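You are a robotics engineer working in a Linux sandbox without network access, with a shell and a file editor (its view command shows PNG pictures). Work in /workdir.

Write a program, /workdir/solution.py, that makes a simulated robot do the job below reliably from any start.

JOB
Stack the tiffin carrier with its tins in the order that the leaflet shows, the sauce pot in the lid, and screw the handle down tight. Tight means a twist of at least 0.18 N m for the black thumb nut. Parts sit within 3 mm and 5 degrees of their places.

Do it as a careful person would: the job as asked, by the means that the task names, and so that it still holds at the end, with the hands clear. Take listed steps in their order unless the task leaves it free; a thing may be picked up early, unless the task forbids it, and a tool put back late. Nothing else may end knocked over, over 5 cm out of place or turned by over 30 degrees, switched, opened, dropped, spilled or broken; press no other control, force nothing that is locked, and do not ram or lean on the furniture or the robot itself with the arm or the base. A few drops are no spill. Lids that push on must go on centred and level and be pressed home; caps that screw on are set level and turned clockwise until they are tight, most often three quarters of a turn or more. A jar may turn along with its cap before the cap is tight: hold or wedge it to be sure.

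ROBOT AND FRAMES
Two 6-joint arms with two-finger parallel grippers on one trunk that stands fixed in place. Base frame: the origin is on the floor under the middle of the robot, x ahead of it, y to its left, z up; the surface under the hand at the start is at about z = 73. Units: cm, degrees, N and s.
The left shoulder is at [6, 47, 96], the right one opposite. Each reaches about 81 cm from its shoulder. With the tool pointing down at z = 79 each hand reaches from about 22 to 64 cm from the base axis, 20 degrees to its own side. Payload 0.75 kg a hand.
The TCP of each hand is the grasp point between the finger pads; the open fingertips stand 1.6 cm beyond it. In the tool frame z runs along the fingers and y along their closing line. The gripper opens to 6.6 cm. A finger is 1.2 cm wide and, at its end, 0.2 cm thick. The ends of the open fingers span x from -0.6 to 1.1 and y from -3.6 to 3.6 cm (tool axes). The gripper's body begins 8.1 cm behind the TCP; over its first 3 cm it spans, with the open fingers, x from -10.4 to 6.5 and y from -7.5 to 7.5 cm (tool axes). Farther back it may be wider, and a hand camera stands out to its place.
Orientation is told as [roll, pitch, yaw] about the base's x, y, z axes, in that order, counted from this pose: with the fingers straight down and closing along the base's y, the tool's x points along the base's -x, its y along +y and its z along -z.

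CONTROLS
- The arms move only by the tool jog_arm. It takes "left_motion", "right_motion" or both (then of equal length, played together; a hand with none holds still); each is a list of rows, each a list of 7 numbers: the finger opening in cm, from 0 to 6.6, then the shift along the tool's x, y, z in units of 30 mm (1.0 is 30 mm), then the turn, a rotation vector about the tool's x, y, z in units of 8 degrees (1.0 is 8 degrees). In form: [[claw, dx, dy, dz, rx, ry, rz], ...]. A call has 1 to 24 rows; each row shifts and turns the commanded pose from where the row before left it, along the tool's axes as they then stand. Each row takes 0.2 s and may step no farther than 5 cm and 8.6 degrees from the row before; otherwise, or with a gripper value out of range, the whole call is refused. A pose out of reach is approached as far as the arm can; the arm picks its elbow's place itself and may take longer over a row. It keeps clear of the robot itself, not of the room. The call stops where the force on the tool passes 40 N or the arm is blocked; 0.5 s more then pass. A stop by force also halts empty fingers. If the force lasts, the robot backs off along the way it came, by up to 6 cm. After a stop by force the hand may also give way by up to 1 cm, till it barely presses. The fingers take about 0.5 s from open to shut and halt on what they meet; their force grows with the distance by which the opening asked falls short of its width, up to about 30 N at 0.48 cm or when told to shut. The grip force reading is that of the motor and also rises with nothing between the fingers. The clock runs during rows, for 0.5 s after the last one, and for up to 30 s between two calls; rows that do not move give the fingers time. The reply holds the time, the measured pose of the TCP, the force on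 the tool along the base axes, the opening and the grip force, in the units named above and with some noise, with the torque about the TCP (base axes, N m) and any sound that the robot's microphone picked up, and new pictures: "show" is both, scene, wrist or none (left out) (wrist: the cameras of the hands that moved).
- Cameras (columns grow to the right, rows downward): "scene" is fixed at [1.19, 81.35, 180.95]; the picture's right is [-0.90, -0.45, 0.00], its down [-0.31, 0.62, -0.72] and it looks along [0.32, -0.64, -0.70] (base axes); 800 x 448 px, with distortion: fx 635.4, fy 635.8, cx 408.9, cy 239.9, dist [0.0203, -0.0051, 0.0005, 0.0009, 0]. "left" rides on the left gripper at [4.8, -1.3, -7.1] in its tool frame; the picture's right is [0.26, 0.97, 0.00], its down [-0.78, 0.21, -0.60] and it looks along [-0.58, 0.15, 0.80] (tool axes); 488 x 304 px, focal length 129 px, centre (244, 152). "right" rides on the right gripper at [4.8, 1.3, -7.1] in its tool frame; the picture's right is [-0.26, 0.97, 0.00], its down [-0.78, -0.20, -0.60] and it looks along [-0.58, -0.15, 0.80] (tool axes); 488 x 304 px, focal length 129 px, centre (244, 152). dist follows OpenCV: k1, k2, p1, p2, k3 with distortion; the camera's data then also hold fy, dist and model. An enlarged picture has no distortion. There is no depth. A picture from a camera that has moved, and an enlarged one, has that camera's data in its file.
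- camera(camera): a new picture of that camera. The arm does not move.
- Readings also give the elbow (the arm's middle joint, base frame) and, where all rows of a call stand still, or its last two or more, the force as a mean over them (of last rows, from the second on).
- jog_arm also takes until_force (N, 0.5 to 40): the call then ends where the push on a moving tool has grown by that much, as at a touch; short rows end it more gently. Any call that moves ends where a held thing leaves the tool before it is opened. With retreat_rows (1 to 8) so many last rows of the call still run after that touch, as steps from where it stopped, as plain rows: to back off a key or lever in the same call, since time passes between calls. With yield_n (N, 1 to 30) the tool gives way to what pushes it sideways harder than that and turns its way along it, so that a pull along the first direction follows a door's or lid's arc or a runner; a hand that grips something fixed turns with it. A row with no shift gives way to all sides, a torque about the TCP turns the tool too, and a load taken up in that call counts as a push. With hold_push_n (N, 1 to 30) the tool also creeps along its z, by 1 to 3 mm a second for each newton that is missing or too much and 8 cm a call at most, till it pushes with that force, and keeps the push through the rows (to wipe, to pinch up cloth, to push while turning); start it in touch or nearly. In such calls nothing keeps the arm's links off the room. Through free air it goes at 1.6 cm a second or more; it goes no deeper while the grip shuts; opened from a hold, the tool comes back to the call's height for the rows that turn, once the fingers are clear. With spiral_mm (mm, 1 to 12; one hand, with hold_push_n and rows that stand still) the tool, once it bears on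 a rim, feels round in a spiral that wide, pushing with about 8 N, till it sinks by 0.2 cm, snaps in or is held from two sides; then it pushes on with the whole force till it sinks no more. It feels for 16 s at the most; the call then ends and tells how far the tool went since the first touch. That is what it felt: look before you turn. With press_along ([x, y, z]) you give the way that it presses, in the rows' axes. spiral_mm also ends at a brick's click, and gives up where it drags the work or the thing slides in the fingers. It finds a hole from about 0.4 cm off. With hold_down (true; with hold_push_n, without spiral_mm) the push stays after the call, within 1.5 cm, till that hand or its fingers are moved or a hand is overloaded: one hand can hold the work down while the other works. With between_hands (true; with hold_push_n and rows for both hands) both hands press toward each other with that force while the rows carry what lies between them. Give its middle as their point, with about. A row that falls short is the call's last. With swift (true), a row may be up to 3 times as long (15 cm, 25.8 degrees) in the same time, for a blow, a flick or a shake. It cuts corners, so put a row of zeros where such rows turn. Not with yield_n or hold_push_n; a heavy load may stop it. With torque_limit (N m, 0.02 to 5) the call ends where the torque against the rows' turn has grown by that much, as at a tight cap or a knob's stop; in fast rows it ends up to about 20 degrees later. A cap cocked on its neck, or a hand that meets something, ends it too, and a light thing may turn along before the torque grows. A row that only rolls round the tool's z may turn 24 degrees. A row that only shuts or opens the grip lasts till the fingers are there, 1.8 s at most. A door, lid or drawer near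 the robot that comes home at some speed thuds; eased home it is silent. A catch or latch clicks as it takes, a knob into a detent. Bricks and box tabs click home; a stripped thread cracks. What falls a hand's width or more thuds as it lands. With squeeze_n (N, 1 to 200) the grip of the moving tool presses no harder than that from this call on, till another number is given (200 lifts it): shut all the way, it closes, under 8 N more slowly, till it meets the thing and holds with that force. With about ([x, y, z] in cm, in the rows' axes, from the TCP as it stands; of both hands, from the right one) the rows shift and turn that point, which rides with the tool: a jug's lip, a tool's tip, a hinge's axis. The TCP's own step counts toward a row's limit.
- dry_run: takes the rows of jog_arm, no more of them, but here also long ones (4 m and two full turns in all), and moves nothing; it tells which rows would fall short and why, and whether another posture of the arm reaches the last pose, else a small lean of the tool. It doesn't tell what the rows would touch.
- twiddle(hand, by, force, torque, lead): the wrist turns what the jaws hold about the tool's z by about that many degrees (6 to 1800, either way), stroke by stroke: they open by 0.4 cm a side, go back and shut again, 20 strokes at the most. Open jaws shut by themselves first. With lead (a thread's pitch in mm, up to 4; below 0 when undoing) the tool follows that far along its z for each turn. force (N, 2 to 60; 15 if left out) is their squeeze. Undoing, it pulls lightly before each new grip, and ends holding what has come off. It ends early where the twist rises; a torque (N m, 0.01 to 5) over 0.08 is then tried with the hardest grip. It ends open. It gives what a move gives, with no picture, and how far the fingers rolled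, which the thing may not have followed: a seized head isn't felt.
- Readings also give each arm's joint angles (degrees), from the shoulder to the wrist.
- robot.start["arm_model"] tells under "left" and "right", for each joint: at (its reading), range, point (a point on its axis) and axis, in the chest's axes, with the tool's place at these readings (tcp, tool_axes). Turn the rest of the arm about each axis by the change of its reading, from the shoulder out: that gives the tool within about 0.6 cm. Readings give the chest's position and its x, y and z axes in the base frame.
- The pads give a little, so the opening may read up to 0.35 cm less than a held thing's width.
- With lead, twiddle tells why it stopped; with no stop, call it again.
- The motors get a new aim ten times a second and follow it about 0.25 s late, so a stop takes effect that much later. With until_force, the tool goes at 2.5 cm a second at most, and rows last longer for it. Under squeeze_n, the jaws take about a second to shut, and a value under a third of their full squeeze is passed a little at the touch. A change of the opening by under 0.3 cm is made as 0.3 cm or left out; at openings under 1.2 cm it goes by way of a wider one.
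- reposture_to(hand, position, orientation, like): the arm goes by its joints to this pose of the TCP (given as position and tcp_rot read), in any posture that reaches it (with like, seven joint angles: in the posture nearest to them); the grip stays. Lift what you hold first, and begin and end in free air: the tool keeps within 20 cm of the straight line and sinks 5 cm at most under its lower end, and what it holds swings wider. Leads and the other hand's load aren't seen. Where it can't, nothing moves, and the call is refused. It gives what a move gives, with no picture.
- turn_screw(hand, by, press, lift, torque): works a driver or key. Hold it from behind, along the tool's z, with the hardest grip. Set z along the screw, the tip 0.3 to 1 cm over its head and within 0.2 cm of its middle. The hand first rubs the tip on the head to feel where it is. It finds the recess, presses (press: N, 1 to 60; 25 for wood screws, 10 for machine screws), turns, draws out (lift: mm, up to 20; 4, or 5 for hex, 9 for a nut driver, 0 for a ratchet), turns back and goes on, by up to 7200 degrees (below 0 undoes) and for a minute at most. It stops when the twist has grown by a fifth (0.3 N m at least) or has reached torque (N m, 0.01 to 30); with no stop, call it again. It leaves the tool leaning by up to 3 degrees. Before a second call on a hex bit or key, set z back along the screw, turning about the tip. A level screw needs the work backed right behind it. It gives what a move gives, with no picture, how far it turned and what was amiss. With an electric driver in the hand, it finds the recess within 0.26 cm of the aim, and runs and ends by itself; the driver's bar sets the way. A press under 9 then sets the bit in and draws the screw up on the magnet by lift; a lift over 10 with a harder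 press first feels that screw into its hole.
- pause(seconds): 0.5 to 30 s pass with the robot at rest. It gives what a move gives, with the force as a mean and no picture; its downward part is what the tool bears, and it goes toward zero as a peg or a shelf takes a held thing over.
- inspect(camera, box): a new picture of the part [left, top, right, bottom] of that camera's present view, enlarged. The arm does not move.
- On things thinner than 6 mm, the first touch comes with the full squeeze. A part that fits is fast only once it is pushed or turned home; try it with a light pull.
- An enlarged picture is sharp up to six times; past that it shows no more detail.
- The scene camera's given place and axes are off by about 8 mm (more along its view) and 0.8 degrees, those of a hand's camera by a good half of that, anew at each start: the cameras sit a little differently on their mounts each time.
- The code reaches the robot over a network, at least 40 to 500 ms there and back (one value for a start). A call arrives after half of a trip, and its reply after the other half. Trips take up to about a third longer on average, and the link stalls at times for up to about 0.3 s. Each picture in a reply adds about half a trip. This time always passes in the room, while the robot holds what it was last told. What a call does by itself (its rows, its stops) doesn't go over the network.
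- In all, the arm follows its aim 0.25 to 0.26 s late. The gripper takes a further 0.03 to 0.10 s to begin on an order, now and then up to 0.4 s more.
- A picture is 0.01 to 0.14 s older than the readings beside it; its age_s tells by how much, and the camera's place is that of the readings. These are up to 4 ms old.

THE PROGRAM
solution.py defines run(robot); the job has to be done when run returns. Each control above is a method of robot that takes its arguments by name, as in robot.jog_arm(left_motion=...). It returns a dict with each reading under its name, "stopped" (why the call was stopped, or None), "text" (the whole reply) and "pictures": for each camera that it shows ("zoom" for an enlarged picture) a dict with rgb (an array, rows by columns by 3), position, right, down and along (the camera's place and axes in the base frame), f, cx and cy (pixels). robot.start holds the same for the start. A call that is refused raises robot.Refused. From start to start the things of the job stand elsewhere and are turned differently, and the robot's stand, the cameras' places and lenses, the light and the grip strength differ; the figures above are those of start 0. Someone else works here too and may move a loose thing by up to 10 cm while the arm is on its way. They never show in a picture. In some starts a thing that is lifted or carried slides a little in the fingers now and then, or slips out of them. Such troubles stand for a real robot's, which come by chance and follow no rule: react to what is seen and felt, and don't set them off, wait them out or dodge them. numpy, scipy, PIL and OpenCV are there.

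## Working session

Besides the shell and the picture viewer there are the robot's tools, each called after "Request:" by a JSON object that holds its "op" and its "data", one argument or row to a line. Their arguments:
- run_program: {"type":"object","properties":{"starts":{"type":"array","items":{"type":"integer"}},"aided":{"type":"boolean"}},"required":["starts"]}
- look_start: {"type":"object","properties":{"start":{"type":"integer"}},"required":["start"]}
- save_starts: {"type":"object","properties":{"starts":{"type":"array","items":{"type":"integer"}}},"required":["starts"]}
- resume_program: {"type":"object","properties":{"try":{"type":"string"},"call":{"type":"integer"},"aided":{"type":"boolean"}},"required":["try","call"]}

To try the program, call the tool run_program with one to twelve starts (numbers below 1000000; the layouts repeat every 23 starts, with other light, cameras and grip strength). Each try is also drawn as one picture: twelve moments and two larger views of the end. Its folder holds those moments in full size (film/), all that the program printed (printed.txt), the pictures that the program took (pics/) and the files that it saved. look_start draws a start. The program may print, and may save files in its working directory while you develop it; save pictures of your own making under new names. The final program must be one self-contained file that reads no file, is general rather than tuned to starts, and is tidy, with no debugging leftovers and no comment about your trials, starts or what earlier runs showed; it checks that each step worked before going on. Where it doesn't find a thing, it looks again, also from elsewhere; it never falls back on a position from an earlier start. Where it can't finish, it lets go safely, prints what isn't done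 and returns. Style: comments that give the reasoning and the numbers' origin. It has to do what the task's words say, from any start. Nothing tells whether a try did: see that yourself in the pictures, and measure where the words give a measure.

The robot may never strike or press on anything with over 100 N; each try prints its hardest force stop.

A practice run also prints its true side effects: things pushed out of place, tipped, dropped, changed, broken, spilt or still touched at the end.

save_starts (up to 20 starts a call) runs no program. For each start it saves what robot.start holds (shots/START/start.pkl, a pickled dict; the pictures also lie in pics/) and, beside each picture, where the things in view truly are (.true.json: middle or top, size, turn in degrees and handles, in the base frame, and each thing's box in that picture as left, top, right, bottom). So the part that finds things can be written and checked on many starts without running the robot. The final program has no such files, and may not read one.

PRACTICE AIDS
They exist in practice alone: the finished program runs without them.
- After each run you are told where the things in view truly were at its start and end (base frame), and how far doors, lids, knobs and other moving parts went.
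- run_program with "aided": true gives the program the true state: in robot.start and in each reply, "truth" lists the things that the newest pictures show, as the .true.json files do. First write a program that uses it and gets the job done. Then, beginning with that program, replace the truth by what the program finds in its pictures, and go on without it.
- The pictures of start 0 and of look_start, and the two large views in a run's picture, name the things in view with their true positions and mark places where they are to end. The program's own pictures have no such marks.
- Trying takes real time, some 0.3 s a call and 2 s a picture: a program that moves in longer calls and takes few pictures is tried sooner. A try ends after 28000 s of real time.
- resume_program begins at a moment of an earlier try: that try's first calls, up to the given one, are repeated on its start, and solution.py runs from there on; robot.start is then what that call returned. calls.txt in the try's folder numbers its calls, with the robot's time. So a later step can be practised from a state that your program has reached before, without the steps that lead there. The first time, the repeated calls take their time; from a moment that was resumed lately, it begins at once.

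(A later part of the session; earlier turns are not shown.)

```bash
cd /workdir && cat src/4_pictures.py src/5_world.py
```

```text
# ---------------------------------------------------------------------------
# Pictures, and fitting a shape to the edges in one
# ---------------------------------------------------------------------------

def camera_pose(data):
    u, _, v = np.linalg.svd(np.c_[data["right"], data["down"], data["along"]])
    pose = shift(*data["position"])
    pose[:3, :3] = u @ v
    return pose


class Picture:
    """A picture from a hand's camera, whole or enlarged."""

    def __init__(self, data, arm):
        self.rgb, self.f, self.arm, self.stance = data["rgb"], data["f"], arm, arm.stance
        self.centre = np.array([data["cx"], data["cy"]]) - .5
        self.read = camera_pose(data) @ inv(arm.mount)
        # The root evens out the grain between dark and bright parts.
        self.smooth = cv2.GaussianBlur(16 * np.sqrt(self.rgb.astype(np.float32) + 8), (0, 0), .8)
        self.gap, self.free = arm.gap, self._beside_fingers(arm.gap)

    def _beside_fingers(self, gap):
        mask = np.zeros(self.rgb.shape[:2], np.uint8)
        for piece in fingers(gap):
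            corners = self.pixels(carry(inv(self.arm.lens()), piece))
            cv2.fillConvexPoly(mask, cv2.convexHull(corners.astype(np.int32)), 1)
        # A margin of 2.5 degrees covers what isn't known of the camera's mount.
        return cv2.distanceTransform(1 - mask, cv2.DIST_L2, 3) > 2.5 * RAD * self.f

    def tool(self):
        return self.arm.true(self.read) @ self.stance.pose

    def camera(self):
        return self.tool() @ self.arm.lens()

    def pose_of(self, thing):
        """Where a thing was when the picture was taken."""
        return self.tool() @ thing.place.pose if thing.place.hand is self.arm else thing.pose

    def pixels(self, points):
        """The pixels of points given in the camera's frame."""
        return self.centre + self.f * points[..., :2] / np.maximum(points[..., 2:], .1)

    def shows(self, points):
        pixels = self.pixels(points)
        inner = np.clip(pixels, 3, np.subtract(self.free.shape[::-1], 4))
        u, v = inner.astype(int).T
        # The camera sits 1.3 cm off the hand's middle: fingers that are open farther hide nothing between them.
        between = (np.abs(carry(self.arm.lens(), points)[:, 1]) < self.gap / 2) & (self.gap > 2.2)
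        return (points[:, 2] > 1) & (inner == pixels).all(1) & (self.free[v, u] | between)

    def project(self, pose, points, directions):
        """Edge points in the camera's frame, their pixels and the edges' normals in the picture."""
        points = carry(pose, points)
        pixels = self.pixels(points)
        along = self.pixels(points + .01 * directions @ pose[:3, :3].T) - pixels
        along /= np.linalg.norm(along, axis=1, keepdims=True) + 1e-12
        return points, pixels, np.c_[-along[:, 1], along[:, 0]]

    def nearest_edges(self, pixels, normals, reach):
        """How far along each normal an edge lies, preferring strong and near ones, and a weight for it."""
        steps = np.arange(-reach - 2, reach + 2.1, .5)
        profile = 0
        for aside in (-1.2, 0, 1.2):
            line = (pixels + aside * normals[:, ::-1] * [1, -1])[:, None] + steps[:, None] * normals[:, None]
            profile += cv2.remap(self.smooth, line.astype(np.float32), None, cv2.INTER_LINEAR,
                                 borderMode=cv2.BORDER_REPLICATE) / 3
        slope = np.linalg.norm(profile[:, 2:] - profile[:, :-2], axis=2)
        before, here, after, steps = slope[:, :-2], slope[:, 1:-1], slope[:, 2:], steps[2:-2]
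        peak = (here >= before) & (here > after) & (here > 2.5)     # the grain gives slopes up to about 2
        best = (peak * here / (here + 12) * np.exp(-.5 * (steps / (.6 * reach)) ** 2)).argmax(1)
        before, here, after, peak = (a[np.arange(len(best)), best] for a in (before, here, after, peak))
        offset = steps[best] + .25 * (before - after) / np.minimum(before - 2 * here + after, -1e-6)
        return np.where(peak, offset, reach), peak * here / (here + 10)

    def outline(self, solids, pose, hidden):
        """The edge points, and their directions, that show of a shape at `pose` in the camera's frame."""
        eye = inv(pose)[:3, 3]
        nearest = min(solid.distance(eye[None])[0] for solid in solids)
        points, directions = outline(solids, eye, max(2.5 * nearest / self.f, .03),
                                     lambda p: self.shows(carry(pose, p)))
        if len(points):
            keep = ~hidden(points)
            points, directions = points[keep], directions[keep]
        # One point to three pixels, so that a far edge counts for no more than it shows.
        keep = np.unique(self.pixels(carry(pose, points)) // 3, axis=0, return_index=True)[1]
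        return points[keep], directions[keep]

    def edge_distances(self):
        """For each of eight directions, how many pixels it is to the nearest edge that faces so."""
        slopes = cv2.Sobel(self.smooth, -1, 1, 0) + 1j * cv2.Sobel(self.smooth, -1, 0, 1)
        slope = np.sqrt((slopes ** 2).sum(2))       # over the three colours; Sobel gives eight times the slope
        edges = cv2.Canny(slope.real.astype(np.int16), slope.imag.astype(np.int16), 16, 24, L2gradient=True) > 0
        facing = [np.abs(np.sin(np.angle(slope) - a)) < .3 for a in np.arange(8) * np.pi / 8]
        return np.array([cv2.distanceTransform(np.uint8(~(edges & ok)), cv2.DIST_L2, 3) for ok in facing])

    def scores(self, poses, points, directions, blur):
        """For many poses at once, the share of an outline that has a fitting edge within about `blur` pixels."""
        turns = poses[:, :3, :3].transpose(0, 2, 1).astype(np.float32)
        seen = np.float32(points) @ turns + np.float32(poses[:, None, :3, 3])
        along = np.float32(directions) @ turns
        along = along[..., :2] * seen[..., 2:] - seen[..., :2] * along[..., 2:]
        facing = np.rint(np.arctan2(along[..., 0], -along[..., 1]) * 8 / np.pi).astype(int) % 8
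        pixels = np.clip(np.rint(self.pixels(seen)), 0, np.subtract(self.free.shape[::-1], 1)).astype(int)
        return (1 / (1 + (self.edge_distances[facing, pixels[..., 1], pixels[..., 0]] / blur) ** 2)).mean(1)

    def fit(self, points, directions, pose, spread, reach):
        """Moves an outline, at `pose` in the camera's frame, onto the edges within `reach` pixels of it."""
        moved, prior = np.zeros(6), np.diag(1 / np.square(spread))
        for limit in np.geomspace(max(reach, 2), 2, 4 + int(3 * np.log2(max(reach, 2) / 2))):
            pose = pose @ from_vector(step) if moved.any() else pose
            seen, pixels, normals = self.project(pose, points, directions)
            offsets, weights = self.nearest_edges(pixels, normals, limit)
            across = np.c_[normals, -(normals * seen[:, :2]).sum(1) / seen[:, 2]] * self.f / seen[:, 2:]
            across = across @ pose[:3, :3]
            slopes = np.c_[across, np.cross(points, across) * RAD]
            step = np.zeros(6)
            for scale in (limit / 2, limit / 3, limit / 5, limit / 5):
                # An edge is found to about half a pixel; strays count less.
                weighted = slopes.T * weights / (1 + ((offsets - slopes @ step) / scale) ** 2) / .5 ** 2
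                step = np.linalg.solve(weighted @ slopes + prior, weighted @ offsets - prior @ moved)
            moved += step + 1e-12
        match = np.mean((np.abs(offsets - slopes @ step) < .8) & (weights > 0))
        return Fit(self, pose, weighted @ slopes, weighted @ offsets, step, match, points)


class Fit:
    """What one picture tells of a shape's pose: a quadratic cost round `pose` in the camera's frame."""

    def __init__(self, picture, pose, information, pull, step, match, points):
        self.picture, self.pose, self.match, self.points = picture, pose, match, points
        self.information = information + 1e-3 * np.eye(6)
        self.best = np.linalg.solve(self.information, pull + 1e-3 * step)
        self.found = pose @ from_vector(step)


# ---------------------------------------------------------------------------
# The world: the things' poses and the arms' errors, adjusted together to all
# that the pictures have shown. The joint readings repeat to a tenth of a
# millimetre but are off by millimetres and degrees; the pictures tell by how much.
# ---------------------------------------------------------------------------

# How far an upright pose may be from its first guess: shifts in cm and turns in degrees, in its own axes.
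FLAT = np.array([3, 3, .03, .15, .15, 20])      # on the board
LOOSE = np.array([3, 3, .6, 15, 15, 20])        # over its edge, or not yet known
HELD = np.array([.4, .4, .4, 5, 5, 5])          # in the fingers
STANCE = np.array([.03, .03, .03, .06, .06, .06])       # a tool, beyond what its arm's fifteen errors explain
BENT = np.array([.15, .15, .15, .6, .6, .6])        # the same under a load or a push


# The rounds of a search: its blur as a share of the spread, the share of poses kept, the outline points used.
BREEDING = [(.25, .05, 60), (.2, .035, 100), (.13, .025, 100), (.1, .02, 150), (.06, .015, 150), (.03, .01, 200),
            (0, .007, 200), (0, 0, 250)]
PENALTY = .012      # of two poses that fit alike, the one nearer to the guess wins


def levelled(pose, z=BOARD_TOP):
    return shift(z=z - pose[2, 3]) @ upright(pose)


def own_axes(spread, pose):
    """Six numbers that are meant for an upright thing, for one that may be lying."""
    vertical = np.tile(pose[2, :3] ** 2, 2)
    return np.repeat(spread[0::3], 3) * (1 - vertical) + np.repeat(spread[2::3], 3) * vertical


class Place:
    """A pose that holds for a while: where a thing stands, how it sits in a hand, or a tool's local error."""

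    def __init__(self, pose, spread, hand=None, guess=None):
        self.pose, self.spread, self.hand = pose, np.asarray(spread, float), hand
        self.guess = pose if guess is None else guess


class Thing:
    def __init__(self, name, kind, place=None):
        self.name, self.kind, self.place, self.solids = name, kind, place, tuple(SHAPES[kind])
        self.top = kind, name.split()[0], shift()       # what shows from above: its kind, colour and pose
        self.grasp = self.home = None       # how it was last taken, and from where
        self.match = .7     # a true fit matches at least this share of its outline, a false one about .4

    @property
    def pose(self):
        hand = self.place.hand
        return hand.tool @ self.place.pose if hand else self.place.pose


class Sighting:
    """A fit, with the weight that is left once its shared errors are allowed for."""

    def __init__(self, fit, place):
        self.pose, self.best, self.place, self.trust = fit.pose, fit.best, place, 1.
        picture, hand = fit.picture, place.hand
        self.viewer = (picture.arm, picture.read, picture.stance)
        self.holder = hand and (hand, hand.read, hand.stance)
        # The shapes hold to 0.15 mm. Blur shifts an outline by a quarter pixel, which reads as depth.
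        ray = np.r_[inv(fit.pose)[:3, 3] - fit.points.mean(0), 0, 0, 0]
        size = np.sqrt(fit.points.var(0).sum())
        floor = np.diag([.015] * 3 + [.015 / size / RAD] * 3) ** 2
        floor += np.outer(ray, ray) * (ray @ ray) * (.25 / picture.f / size) ** 2
        self.information = np.linalg.inv(np.linalg.inv(fit.information) + floor)

    def linearise(self):
        """The misfit, and its slopes by all that it depends on."""
        arm, read, stance = self.viewer
        tool, pose = arm.true(read) @ stance.pose, self.place.pose
        movers = [(-1, arm, read, stance, tool)]
        if self.place.hand is arm:
            pose, movers = tool @ pose, []
        elif self.holder:
            hand, read, stance = self.holder
            movers.append((1, hand, read, stance, hand.true(read) @ stance.pose))
            pose = movers[1][-1] @ pose
        camera = tool @ arm.lens()
        slopes = {self.place: np.eye(6), arm: np.c_[np.zeros((6, 9)), -frame_twists(pose, camera)]}
        for sign, mover, read, stance, frame in movers:
            slopes.setdefault(mover, np.zeros((6, 15)))[:, :9] = sign * mover.error_twists(pose, read)
            slopes[stance] = sign * frame_twists(pose, frame)
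        return to_vector(inv(camera @ self.pose) @ pose) - self.best, slopes


class World:
    def __init__(self, arms):
        self.arms, self.things, self.board = arms, [], None
        self.sightings, self.lasting = [], None       # the first `lasting` sightings are kept for good

    def adjust(self, rounds=3):
        """Gauss-Newton over all errors and places; sightings that disagree with the rest lose weight."""
        for turn in range(rounds):
            terms = [s.linearise() for s in self.sightings]
            places = [p for p in dict.fromkeys(p for _, slopes in terms for p in slopes) if p not in self.arms]
            spreads = [a.SPREAD for a in self.arms] + [p.spread for p in places]
            ends = np.cumsum([len(spread) for spread in spreads])
            index = dict(zip(self.arms + places, np.split(np.arange(ends[-1]), ends[:-1])))
            off = np.concatenate([a.errors for a in self.arms] + [to_vector(inv(p.guess) @ p.pose) for p in places])
            matrix = np.diag(np.concatenate(spreads) ** -2.)
            pull = -matrix @ off
            for sighting, (misfit, slopes) in zip(self.sightings, terms):
                if turn:
                    sighting.trust = 1 / (1 + misfit @ sighting.information @ misfit / 15)
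                columns, slope = np.concatenate([index[p] for p in slopes]), np.hstack(list(slopes.values()))
                weighted = slope.T @ sighting.information * sighting.trust
                matrix[np.ix_(columns, columns)] += weighted @ slope
                pull[columns] -= weighted @ misfit
            step = np.linalg.solve(matrix, pull)
            for arm in self.arms:
                arm.errors += step[index[arm]]
            for place in places:
                place.pose = place.pose @ from_vector(step[index[place]])

    def outline(self, picture, thing, pose):
        """What a picture shows of a thing at `pose`; other things, and the other hand, may hide it."""
        camera = picture.camera()
        others = [(inv(o.pose), o.solids) for o in self.things if o not in (thing, self.board)]
        others += [(inv(arm.tool), arm.blocks()) for arm in self.arms
                   if arm is not picture.arm and picture.stance is picture.arm.stance]

        def hidden(points):
            covered = np.zeros(len(points), bool)
            for frame, solids in others:
                local, eye = carry(frame @ pose, points), carry(frame, camera[:3, 3])
                if bounds(solids).hides(local, eye, 0.).any():
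                    for solid in solids:
                        covered |= solid.hides(local, eye, 0.)
            return covered

        return picture.outline(thing.solids, inv(camera) @ pose, hidden)

    def explore(self, pictures, thing, pose, spread, pivot, count):
        """The pose, within about `spread` round `pivot`, whose outline lies best on the pictures' edges.

        Rims, food and neighbouring parts give many parallel edges, on which a fit that only goes
        downhill would come to rest. So poses are drawn at random, and the best are bred ever more narrowly.
        """
        views, chance = [], np.random.default_rng(0)
        for picture in pictures:
            points, directions = self.outline(picture, thing, pose)
            if len(points) >= 12:
                order = chance.permutation(len(points))
                seen = inv(picture.camera()) @ pose
                scale = picture.f / np.linalg.norm(carry(seen, points), axis=1).mean()      # pixels to a cm
                views.append((picture, seen, points[order], directions[order], scale))
                pivot = shift(*points.mean(0)) if pivot is None else pivot
        if not views:
            return pose
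        slack = .15 if len(views) > 1 else 0.       # cm by which two cameras may disagree

        def moves(draws):
            poses = np.tile(np.eye(4), (len(draws), 1, 1))
            poses[:, :3, 3] = draws[:, :3] * spread[:3]
            poses[:, :3, :3] = Rotation.from_rotvec(draws[:, 3:] * spread[3:], degrees=True).as_matrix()
            return pivot @ poses @ inv(pivot)

        draws = chance.standard_normal((count, 6)) * chance.uniform(0, 1, (count, 1))
        for coarse, kept, size in BREEDING:
            poses = moves(draws)
            merit = -PENALTY * np.abs(draws).sum(1)
            for picture, seen, points, directions, scale in views:
                blur = max(1., scale * slack, scale * coarse * spread[0])
                merit += picture.scores(seen @ poses, points[:size], directions[:size], blur) / len(views)
            best = draws[np.argsort(-merit)[:int(kept * count) + 1]]
            a, b, c = best[chance.integers(len(best), size=(3, count // 5))]
            draws = np.r_[best, a + (b - c) * chance.uniform(0, .7, (len(a), 1))]
        return pose @ moves(best[:1])[0]

    def fit(self, picture, thing, doubt, pose=None):
        """Fits a thing that is within `doubt` cm of its pose (or of `pose`), without any effect on what is known."""
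        camera = picture.camera()
        pose = picture.pose_of(thing) if pose is None else pose
        spread = np.minimum(thing.place.spread + own_axes([0, 0, 1, 2, 2, 0], pose) * doubt,
                            np.repeat([1, 8], 3) * doubt)
        reach = min(doubt * picture.f / np.linalg.norm(camera[:3, 3] - pose[:3, 3]), 30)
        if thing is not self.board and reach > 3:
            likely = spread * own_axes([1, 1, .5, .5, .5, 1], pose)
            pose, reach = self.explore([picture], thing, pose, likely, None, 1000), 2.5
        points, directions = self.outline(picture, thing, pose)
        return picture.fit(points, directions, inv(camera) @ pose, spread, reach) if len(points) >= 12 else None

    def refine(self, pictures, things, doubts, least=.5):
        """Fits things in all pictures, ever more narrowly, and keeps the fits that match `least` of the outline.

        Returns the matches of the first thing.
        """
        if self.lasting:
            del self.sightings[self.lasting:-40]
        earlier = len(self.sightings)
        for doubt in doubts:
            fits = [(self.fit(picture, thing, doubt), thing) for thing in things for picture in pictures]
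            fits = [(fit, thing) for fit, thing in fits if fit and fit.match >= least]
            self.sightings[earlier:] = [Sighting(fit, thing.place) for fit, thing in fits]
            self.adjust()
        return [fit.match for fit, thing in fits if thing is things[0]]

    def inside(self, points):
        """How far within the board's edge points lie, seen from above."""
        return ([44, 17] - np.abs(carry(inv(self.board.pose), points)[..., :2])).min(-1)

    def ground(self, points):
        """The height of the board or the table under points."""
        return np.where(self.inside(points) > 0, BOARD_TOP, TABLE_TOP)
```

```bash
cd /workdir && cat src/6_finding.py src/7_arm.py src/8_room.py
```

```text
# ---------------------------------------------------------------------------
# Finding things. The pictures are laid flat onto level planes; a thing is where
# its edges and its colours, each at its own height, agree with them.
# ---------------------------------------------------------------------------

CELL = .25
CORNER = np.array([10., -80.])          # the map spans what the arms can reach
MAP_SIZE = (288, 576)
BOARD_BLUE = np.array([100., 138., 175.])       # the board in neutral light, for the white balance
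TIN_COLOURS = ("green", "red", "white", "yellow")


def paints(rgb):
    """How much each pixel of a white-balanced picture looks like each paint, from 0 to 1."""
    r, g, b = np.moveaxis(rgb, -1, 0)
    top = np.maximum(np.maximum(r, g), b) + 10

    def above(value, level, width):
        return np.clip((value - level) / width + .5, 0, 1)

    bright = above(top, 105, 40)
    return {"blue": above((b - r) / top, .2, .1) * above((b - g) / top, .08, .08) * above(top, 60, 20),
            "green": above((g - np.maximum(r, b)) / top, .08, .12),
            "red": above((r - np.maximum(g, b)) / top, .25, .2) * above((b - g) / top, -.16, .12),
            "yellow": above((g - b) / top, .25, .2) * above((g - r) / top, -.33, .1) * above((r - g) / top, 0, .1),
            "white": (1 - above((top - np.minimum(np.minimum(r, g), b)) / top, .24, .14)) * bright,
            "black": 1 - bright}


def balance(pictures):
    """Gives each picture the colours it would have in neutral light, going by the blue board."""
    for arm in {p.arm for p in pictures}:
        own = np.vstack([p.rgb[p.free] for p in pictures if p.arm is arm]).astype(np.float32)
        blue = own[(own[:, 2] > 1.25 * own[:, 0]) & (own[:, 2] > 50)]
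        if len(blue) < 500:
            raise Trouble("the board is not in view")
        arm.gain = (BOARD_BLUE / np.median(blue, axis=0)).astype(np.float32)


class Map:
    """Some pictures, laid flat at any height and merged, the nearer view counting more."""

    def __init__(self, pictures):
        self.pictures, self.layers = pictures, {}

    def layer(self, z):
        if z not in self.layers:
            x, y = np.indices(MAP_SIZE).reshape(2, -1) * CELL + CORNER[:, None]
            total, sums = 1e-6, {}
            for picture in self.pictures:
                points = carry(inv(picture.camera()), np.c_[x, y, np.full_like(x, z)])
                lookup = picture.pixels(points).reshape(*MAP_SIZE, 2).astype(np.float32)
                weight = (picture.shows(points) * (30 / np.linalg.norm(points, axis=1)) ** 4).reshape(MAP_SIZE)
                flat = cv2.remap(picture.smooth, lookup, None, cv2.INTER_LINEAR)
                # Edges as complex numbers of twice their direction: both signs of a step add up, clutter cancels.
                edge = ((cv2.Sobel(flat, -1, 0, 1) + 1j * cv2.Sobel(flat, -1, 1, 0)) ** 2).sum(2) / 64
                fields = paints(cv2.remap(picture.rgb, lookup, None, cv2.INTER_LINEAR) * picture.arm.gain)
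                fields["edge"] = edge / (np.abs(edge) + 5 ** 2)
                total = total + weight
                sums = {key: sums.get(key, 0) + weight * field for key, field in fields.items()}
            self.layers[z] = {key: fft.fft2((value / total).astype(np.complex64)) for key, value in sums.items()}
        return self.layers[z]

    def match(self, marks):
        """For each cell, the weighted sum of the fields under marks (field, point, weight) set off from it."""
        total = 0
        for field, points, weights in marks:
            heights = np.round(points[:, 2] / .8) * .8 + TABLE_TOP
            for z in np.unique(heights):
                kernel = np.zeros(MAP_SIZE, np.complex64)
                cells = np.round(points[heights == z, :2] / CELL).astype(int)
                np.add.at(kernel, tuple(cells.T), weights[heights == z])
                total = total + self.layer(z)[field] * fft.fft2(kernel).conj()
        return fft.ifft2(total).real


def patch(x, y, z, inside=lambda x, y: True):
    return np.array([[a, b, z] for a in np.arange(*x, CELL) for b in np.arange(*y, CELL) if inside(a, b)])


def ring(inner, outer, z, x=0.):
    return patch((-outer, outer), (-outer, outer), z, lambda a, b: inner <= np.hypot(a, b) <= outer) + [x, 0, 0]


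@functools.lru_cache(None)
def looks(kind, colour):
    """The colours by which a part is known from above: (paint, points, weight)."""
    def both_ears(z):
        return np.vstack([ring(.5, .95, z, x) for x in RODS[:, 0]])

    if kind == "tin":
        return [(colour, both_ears(3.3), .7), (colour, ring(5.1, 5.45, 3.6), .3)]
    return {"lid": [("green", ring(0, 5.2, .4), .7), ("green", both_ears(.9), .3)],
            "frame": [("white", ring(0, 5.2, .8), .7), ("white", both_ears(.8), .3), ("white", ring(6.3, 7, .8), -.5)],
            "pot": [("white", ring(0, 1.9, 2.7), .6)],
            "handle": [("black", patch((-2.75, 2.8), (-.5, .6), 4.6), .7), ("white", both_ears(.4), .3)],
            "nut": [("black", ring(.4, 1., 1.3), 1.), ("black", ring(2., 2.6, 1.3), -1.)]}[kind]


def search(chart, kind, colour, rest):
    """The best score of a part in each cell of the map, and the heading that gives it."""
    rest = shift(z=BOARD_TOP - TABLE_TOP) @ rest
    points, directions = outline(SHAPES[kind], carry(inv(rest), [0, 0, 1e3]), CELL,
                                 lambda p: p[:, 2] < 6)     # the rods' tips are too small to count
    best, headings = np.full(MAP_SIZE, -9.), np.zeros(MAP_SIZE)
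    turns = 360 if posture(kind, rest) else 1 if kind in ROUND else 180
    for angle in range(0, turns, 20 if kind in ROUND else 4):
        pose = turn_z(angle) @ rest
        along = directions @ pose[:3, :3].T
        marks = [("edge", carry(pose, points), -(along[:, 0] + 1j * along[:, 1]) ** 2 / len(points))]
        painted = shift(z=BOARD_TOP - TABLE_TOP) if kind == "nut" else pose     # a nut is a black spot either way up
        marks += [(paint, carry(painted, where), np.full(len(where), weight / len(where)))
                  for paint, where, weight in looks(kind, colour)]
        score = chart.match(marks)
        headings[score > best] = angle
        best = np.maximum(best, score)
    return best, headings


def find_board(pictures):
    chart = Map(pictures)
    blue = fft.ifft2(chart.layer(BOARD_TOP)["blue"]).real > .5
    blue = cv2.morphologyEx(blue.astype(np.uint8), cv2.MORPH_OPEN, np.ones((7, 7), np.uint8))
    if blue.sum() * CELL ** 2 < 1000:       # a third of its area
        raise Trouble("the board is not in view")
    centre, (width, length), angle = cv2.minAreaRect(np.argwhere(blue).astype(np.float32))
    return shift(*(CORNER + CELL * np.array(centre)), TABLE_TOP) @ turn_z(angle + 90 * (length > width))


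def board_only(picture):
    """The picture with nothing left in it but the board's silhouette, so that no other edge can be taken for it."""
    blue = (paints(picture.rgb * picture.arm.gain)["blue"] > .5) & picture.free
    blue = cv2.morphologyEx(blue.astype(np.uint8), cv2.MORPH_OPEN, np.ones((5, 5), np.uint8))
    plain = copy.copy(picture)
    plain.smooth = np.zeros_like(picture.smooth)
    if blue.any():
        cv2.fillConvexPoly(plain.smooth, cv2.convexHull(cv2.findNonZero(blue)), (99, 99, 99))
    plain.smooth = cv2.GaussianBlur(plain.smooth, (0, 0), 1.5)
    return plain


def on_leaflet(board, across, up):
    """Points on the leaflet, whose foot is about 23 cm behind the board's middle and which leans back by 30 degrees."""
    return board[:3, 3] + np.stack([23 + up / 2, across, up * np.cos(30 * RAD)], axis=-1)


def read_order(picture, board):
    """The tins' colours from the bottom up in the leaflet's drawing of the finished carrier, or None.

    The drawing is in the bottom row: four bands of colour with the green lid as a fifth. Every
    order is tried at every place there, and is as good as its worst band. White is the lack of paint.
    """
    points = on_leaflet(board, *np.meshgrid(np.arange(-34, 34, .1), np.arange(-4, 16, .1)))
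    lookup = picture.pixels(carry(inv(picture.camera()), points.reshape(-1, 3))).astype(np.float32)
    paint = paints(cv2.remap(picture.rgb, lookup.reshape(*points.shape[:2], 2), None, cv2.INTER_LINEAR)
                   * picture.arm.gain)
    paint["white"] = 1 - np.max([paint[colour] for colour in TIN_COLOURS if colour != "white"], axis=0)
    scores = collections.defaultdict(float)
    for pitch in range(10, 14):     # mm; 11.5 on the sheet, which may stand nearer or farther
        band = {colour: cv2.blur(paint[colour], (14, pitch)) for colour in TIN_COLOURS}
        for order in itertools.permutations(TIN_COLOURS):
            bands = [np.roll(band[colour], -i * pitch, 0) for i, colour in enumerate(order + ("green",))]
            scores[order] = max(scores[order], np.min(bands, axis=0).max())
    best, second = sorted(scores, key=scores.get)[:-3:-1]
    debug("leaflet", best, scores[best], second, scores[second])
    return best if scores[best] > max(.5, scores[second] + .1) else None


# ---------------------------------------------------------------------------
# Moving an arm
# ---------------------------------------------------------------------------

OPEN = 6.6
# Friction holds each joint until its command is this far ahead (degrees, measured on the arms).
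PLAY = np.array([.15, .8, .35, .18, .22, .15])
TOUCH = 7       # N: in free air, the upward force reads 5 at the most


class Stopped(Trouble):
    """The robot ended a move early."""


def between(a, b, step, turn):
    """Poses from a (left out) to b on a straight line, `step` cm and `turn` degrees apart at the most."""
    way = to_vector(inv(a) @ b)
    count = int(max(np.linalg.norm(way[:3]) / step, np.linalg.norm(way[3:]) / turn)) + 1
    return [a @ from_vector(way * i / count) for i in range(1, count + 1)]


class Arm(Linkage):
    """One arm. `read` is its reading, `aim` its command, and `tool` where it really is."""

    def __init__(self, robot, name):
        self.robot, self.name, self.side = robot, name, 1 if name == "right" else -1
        start = robot.start
        self.read = shift()
        self.note(start)
        self.aim, self.claw, self.gain = self.read, OPEN, np.ones(3, np.float32)
        self.play, self.synced = np.zeros(6), False
        super().__init__(np.add(start["chest position"], start["arm_model"][name]["point"][1]),
                         inv(self.read) @ camera_pose(start["pictures"][name]))
        self.parked = self.forward([30 * self.side, -30, 110, 0, 100, 0])       # high up, near its shoulder

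    def note(self, reply):
        before, self.read = self.read, shift(*reply[self.name + "_position"])
        self.read[:3, :3] = Rotation.from_euler("xyz", reply[self.name + "_tcp_rot"], degrees=True).as_matrix()
        self.read = self.read @ DOWN
        self.gap, self.force = reply[self.name + "_finger_gap"], np.array(reply[self.name + "_ft_force"])
        self.reply = reply
        # The tool's local error outlasts small moves.
        if (np.abs(to_vector(inv(before) @ self.read)) > [6, 6, 6, 12, 12, 12]).any():
            self.stance = Place(shift(), STANCE)

    @property
    def tool(self):
        return self.true(self.read) @ self.stance.pose

    def blocks(self, gap=None):
        return hand_blocks(round(self.gap if gap is None else gap, 1), self.side)

    def send(self, aims, **options):
        """Commands a row for each pose, or more where it would pass a row's limits of 5 cm and 8.6 degrees."""
        aims = [pose for a, b in zip([self.aim] + aims, aims) for pose in between(a, b, 4.8, 8.4)]
        for first in range(0, len(aims), 24):
            path, sag = [self.aim] + aims[first:first + 24], self.sag()
            rows = [[self.claw, *(to_vector(inv(a) @ b) / [3, 3, 3, 8, 8, 8]).tolist()] for a, b in zip(path, path[1:])]
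            self.note(self.robot.jog_arm(**{self.name + "_motion": rows}, **options))
            self.aim = path[-1]
            for step in np.diff([self.joints(pose) for pose in path], axis=0):
                self.play = np.clip(self.play + step, -PLAY, PLAY)
            if self.reply["stopped"]:
                self.guess_aim(sag)
                raise Stopped(f"the {self.name} arm stopped: {self.reply['stopped']}")

    def sag(self):
        """How far the joints' commands are ahead of them on account of the weight that they bear."""
        return self.joints(self.aim) - self.play - self.joints(self.read)

    def guess_aim(self, sag):
        """After a call that chose its own end, the command is known only roughly."""
        self.aim, self.play, self.synced = self.forward(self.joints(self.read) + sag), np.zeros(6), False

    def sync(self):
        """Rows are steps from a command that no reading tells. A move by joints sets it to a known pose."""
        if not self.synced:
            angles = Rotation.from_matrix((self.aim @ DOWN)[:3, :3]).as_euler("xyz", degrees=True)
            self.note(self.robot.reposture_to(hand=self.name, position=self.aim[:3, 3].tolist(),
                                              orientation=angles.tolist()))
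            self.synced = True

    def follow(self, angles, **options):
        """Goes through joint readings. The command leads each joint by its sag and, while it turns, its play."""
        way = np.clip(np.diff([self.joints(self.read), *angles], axis=0) / .06, -1, 1)
        self.send([self.forward(q) for q in angles + way * PLAY + self.sag()], **options)

    def move(self, goal, step=1., **options):
        poses = between(self.read, self.as_read(goal @ inv(self.stance.pose)), step, min(4 * step, 6))
        self.follow([self.joints(pose) for pose in poses], **options)

    def nudge(self, turns):
        """Turns some joints a little, and leaves the others at rest in the middle of their play."""
        self.follow([self.joints(self.read) + turns])

    def miss(self, goal, at=np.eye(4)):
        """How far a frame `at` on the tool is from where `goal` wants it: a shift and a turn, in the base's axes."""
        now, wanted = self.tool @ at, goal @ at
        return np.r_[wanted[:3, 3] - now[:3, 3], to_vector(wanted @ inv(now))[3:]]

    def settle(self, goal, within=.15, tries=5, step=1., **options):
        """Moves, and moves again by what friction and sag have left over, unless it has touched down."""
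        for _ in range(tries):
            self.move(goal, step, **options)
            miss = self.miss(goal)
            if self.force[2] > TOUCH or np.linalg.norm(miss[:3]) < within and np.linalg.norm(miss[3:]) < 5 * within:
                return

    def trim(self, goal, points, within, tries=12):
        """Brings points on the tool over their places at `goal`, by the wrist alone.

        The joints stick and slip by some tenths of a degree, which is least harm at the wrist.
        Each try lands anew, and a joint that is near enough is left alone.
        """
        for attempt in range(tries):
            now = carry(self.tool, points)
            miss = (carry(goal, points) - now)[:, :2]
            if np.linalg.norm(miss, axis=1).max() < within * (1 + attempt / tries):
                return
            _, pivots, axes = self.chain(self.joints(self.read))
            effect = np.array([np.cross(axes[j], now - pivots[j])[:, :2].ravel() * RAD for j in (3, 4, 5)]).T
            turns = np.linalg.solve(effect.T @ effect + 1e-4 * np.eye(3), effect.T @ miss.ravel())
            size = np.abs(effect * turns).max(0)
            self.nudge(np.r_[0, 0, 0, turns * (size >= min(.6 * within, size.max()))])

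    def roll(self, to, step=23., **options):
        """Turns the last joint alone to an angle; a row that only rolls may turn 24 degrees. True if it got there."""
        turn, sag = to - self.joints(self.aim)[5], self.sag()
        count = min(int(abs(turn) / step) + 1, 24)
        rows = [[self.claw, 0, 0, 0, 0, 0, turn / count / 8]] * count
        self.note(self.robot.jog_arm(**{self.name + "_motion": rows}, **options))
        if self.reply["stopped"]:
            self.guess_aim(sag)
        else:
            self.aim, self.play[5] = self.aim @ turn_z(turn), np.sign(turn) * PLAY[5]
        return not self.reply["stopped"]

    def grip(self, opening, **options):
        self.claw = float(opening)
        self.send([self.aim] * 3, **options)

    def develop(self, data):
        """A picture also tells the newest reading: the arm creeps on for a second after a move."""
        picture = Picture(data, self)
        self.read = picture.read
        return picture

    def picture(self):
        return self.develop(self.robot.camera(camera=self.name)["pictures"][self.name])

    def zoom(self, whole, point, radius):
        """An enlarged picture of what lies within `radius` cm of a point, or None if that is out of view."""
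        point = carry(inv(whole.camera()), [point])
        size = np.array(whole.rgb.shape[1::-1])
        middle = whole.pixels(point)[0]
        if point[0, 2] < 1 or (middle < 0).any() or (middle > size).any():
            return None
        # Away from the picture's middle the wide lens stretches things by 1 / cos^2 of the angle.
        pixels = radius * whole.f * np.linalg.norm(point) / point[0, 2] ** 2
        half = size / 2 * np.clip(2 * pixels / size[1], 1 / 6, 1)
        middle = np.clip(middle, half, size - half)
        reply = self.robot.inspect(camera=self.name, box=np.r_[middle - half, middle + half].tolist())
        return self.develop(reply["pictures"]["zoom"])


# ---------------------------------------------------------------------------
# Keeping clear: the room between a hand, its load and everything else
# ---------------------------------------------------------------------------

def gap_to(solids, pose, cloud):
    """The least distance from a shape at `pose` to a cloud of points; 5 cm stands for any more."""
    local = carry(inv(pose), cloud)
    local = local[bounds(solids).distance(local) < 5]
    if not len(local):
        return 5.
    return min(5., *(solid.distance(local).min() for solid in solids))


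class Room:
    """The surroundings, less the things that a move is meant to touch, with shapes (solids, pose) added."""

    def __init__(self, world, *left_out, added=()):
        self.board, self.ground = world.board.pose[:3, 3], world.ground
        shapes = [(t.solids, t.pose) for t in world.things if t not in (world.board, *left_out)]
        self.cloud = np.vstack([carry(pose, skin(solids)) for solids, pose in [*shapes, *added]])

    def furniture(self, points):
        """The least distance from points to the furniture.

        The leaflet, 27 high and 42 wide, stands 2 cm or more behind the board and leans back by
        30 degrees. A wall rises 13 cm beyond the board's right end and a fridge 20 beyond its left.
        The robot's stand is 83 high and ends at x = 18.
        """
        x, y, z = (points - self.board).T
        leaflet = np.maximum(np.maximum((19 - x) * .87 + z * .5, np.abs(y) - 30), z - 28)
        stand = np.maximum(points[:, 0] - 18.2, points[:, 2] - 84)
        return min(leaflet.min(), stand.min(), 57 + y.min(), 64 - y.max())

    def around(self, arm, tool, gap=None, load=None):
        """The room round a hand at `tool`, and round its load, which is (solids, pose in the hand)."""
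        blocks = arm.blocks(gap)
        points = carry(tool, corners(blocks))
        # The fingertips have to come close to the board; the body behind them doesn't.
        body = points[corners(blocks)[:, 2] < -2, 2].min() - BOARD_TOP
        room = min(gap_to(blocks, tool, self.cloud), self.furniture(points), body)
        _, _, elbow, wrist, _, _ = arm.chain(arm.joints(tool))[1]
        along = np.clip((self.cloud - elbow) @ (wrist - elbow) / FOREARM ** 2, 0, 1)
        room = min(room, np.linalg.norm(self.cloud - elbow - np.outer(along, wrist - elbow), axis=1).min() - 3.5)
        return min(room, self.round_thing(load[0], tool @ load[1])) if load else room

    def round_thing(self, solids, pose):
        return min(gap_to(solids, pose, self.cloud), self.furniture(carry(pose, skin(solids))))


def leaning(tool):
    """Whether a tool leans farther from straight down than it ever does with a tin."""
    return tilt(tool) < 143


def sweep(arm, a, b):
    """Poses from a to b. The wrist moves as the first three joints would move it, and the tool turns about the
    vertical, the way round that its last joint allows: a level load stays level. A leaning tool goes by joints."""
    qa, qb = arm.joints(a), arm.joints(b)
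    spin = (qb - qa) @ [1, 0, 0, 0, 0, -1]
    rest = np.r_[0, 0, 0, to_vector(inv(a) @ turn_z(-spin) @ b)[3:]]
    for count in itertools.count(int(max(abs(spin) / 7, np.abs(qb - qa)[:3].max() / 4)) + 1, 3):
        poses = [a]
        for t in np.arange(1, count + 1) / count:
            by_joints, points, _ = arm.chain(qa + t * (qb - qa))
            level = turn_z(t * spin) @ a @ from_vector(t * rest)
            level[:3, 3] = points[3] + HAND * level[:3, 2]
            poses.append(by_joints if leaning(a) or leaning(b) else level)
        steps = np.abs([to_vector(inv(p) @ q) for p, q in zip(poses, poses[1:])])
        if np.linalg.norm(steps[:, :3], axis=1).max() < 2.5 and np.linalg.norm(steps[:, 3:], axis=1).max() < 7.5:
            return poses[1:]


def lifted(arm, tool, z):
    """The pose raised to height z, and drawn toward the shoulder as far as reach asks."""
    pose = shift(z=max(z - tool[2, 3], 0)) @ tool
    wrist = carry(pose, [0, 0, -HAND]) - arm.shoulder
    out = np.hypot(*wrist[:2])
    limit = np.sqrt(max(59.6 ** 2 - wrist[2] ** 2, 0))      # the straight arm spans 60.6
    return shift(*(wrist[:2] / out * min(limit - out, 0))) @ pose


SIDESTEPS = [shift()] + [turn_z(a) @ shift(d) @ turn_z(-a) for d in (4, 9, 15) for a in range(0, 360, 45)]
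# 2.5 cm covers the sag and the lag of an arm on the move.
BERTH = 2.5


def route(arm, start, goal, room, load=None):
    """The lowest clear way between two readings, so that what slips falls least far; None if there is none."""
    def space(pose):
        return room.around(arm, arm.true(pose), max(arm.gap, arm.claw), load) if arm.slack(pose) > -4 else -9.

    def exits(end, z, caution):
        """Roomy poses at height z to which the tool can rise from an end.

        It comes no nearer to things than it is, and gains `caution` cm of room for each cm that it goes aside.
        """
        tops = (lifted(arm, step @ end, z) for step in SIDESTEPS)
        near = min(space(end) - .4, 1.5)
        return list(itertools.islice((top for top in tops if space(top) >= BERTH and all(
            space(pose) >= min(near + caution * apart(pose, end), BERTH - .3) for pose in sweep(arm, end, top))), 3))

    for caution, z in itertools.product((.3, 0), TABLE_TOP + np.array([6, 10, 14, 19, 24, 28, 33])):
        for detour, a, b in itertools.product((0, .25), exits(start, z, caution), exits(goal, z, caution)):
            across = sweep(arm, a, b)
            if detour:
                middle = across[len(across) // 2]
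                middle = shift(*(arm.shoulder - middle[:3, 3])[:2] * detour) @ middle
                across = sweep(arm, a, middle) + sweep(arm, middle, b)
            if all(space(pose) >= BERTH - .3 for pose in across[len(across) // 2:] + across[:len(across) // 2]):
                # Each leg ends with a pause, or the lagging arm would cut the corner.
                return sweep(arm, start, a) + [a] + across + [b] + sweep(arm, b, goal)
    return None
```

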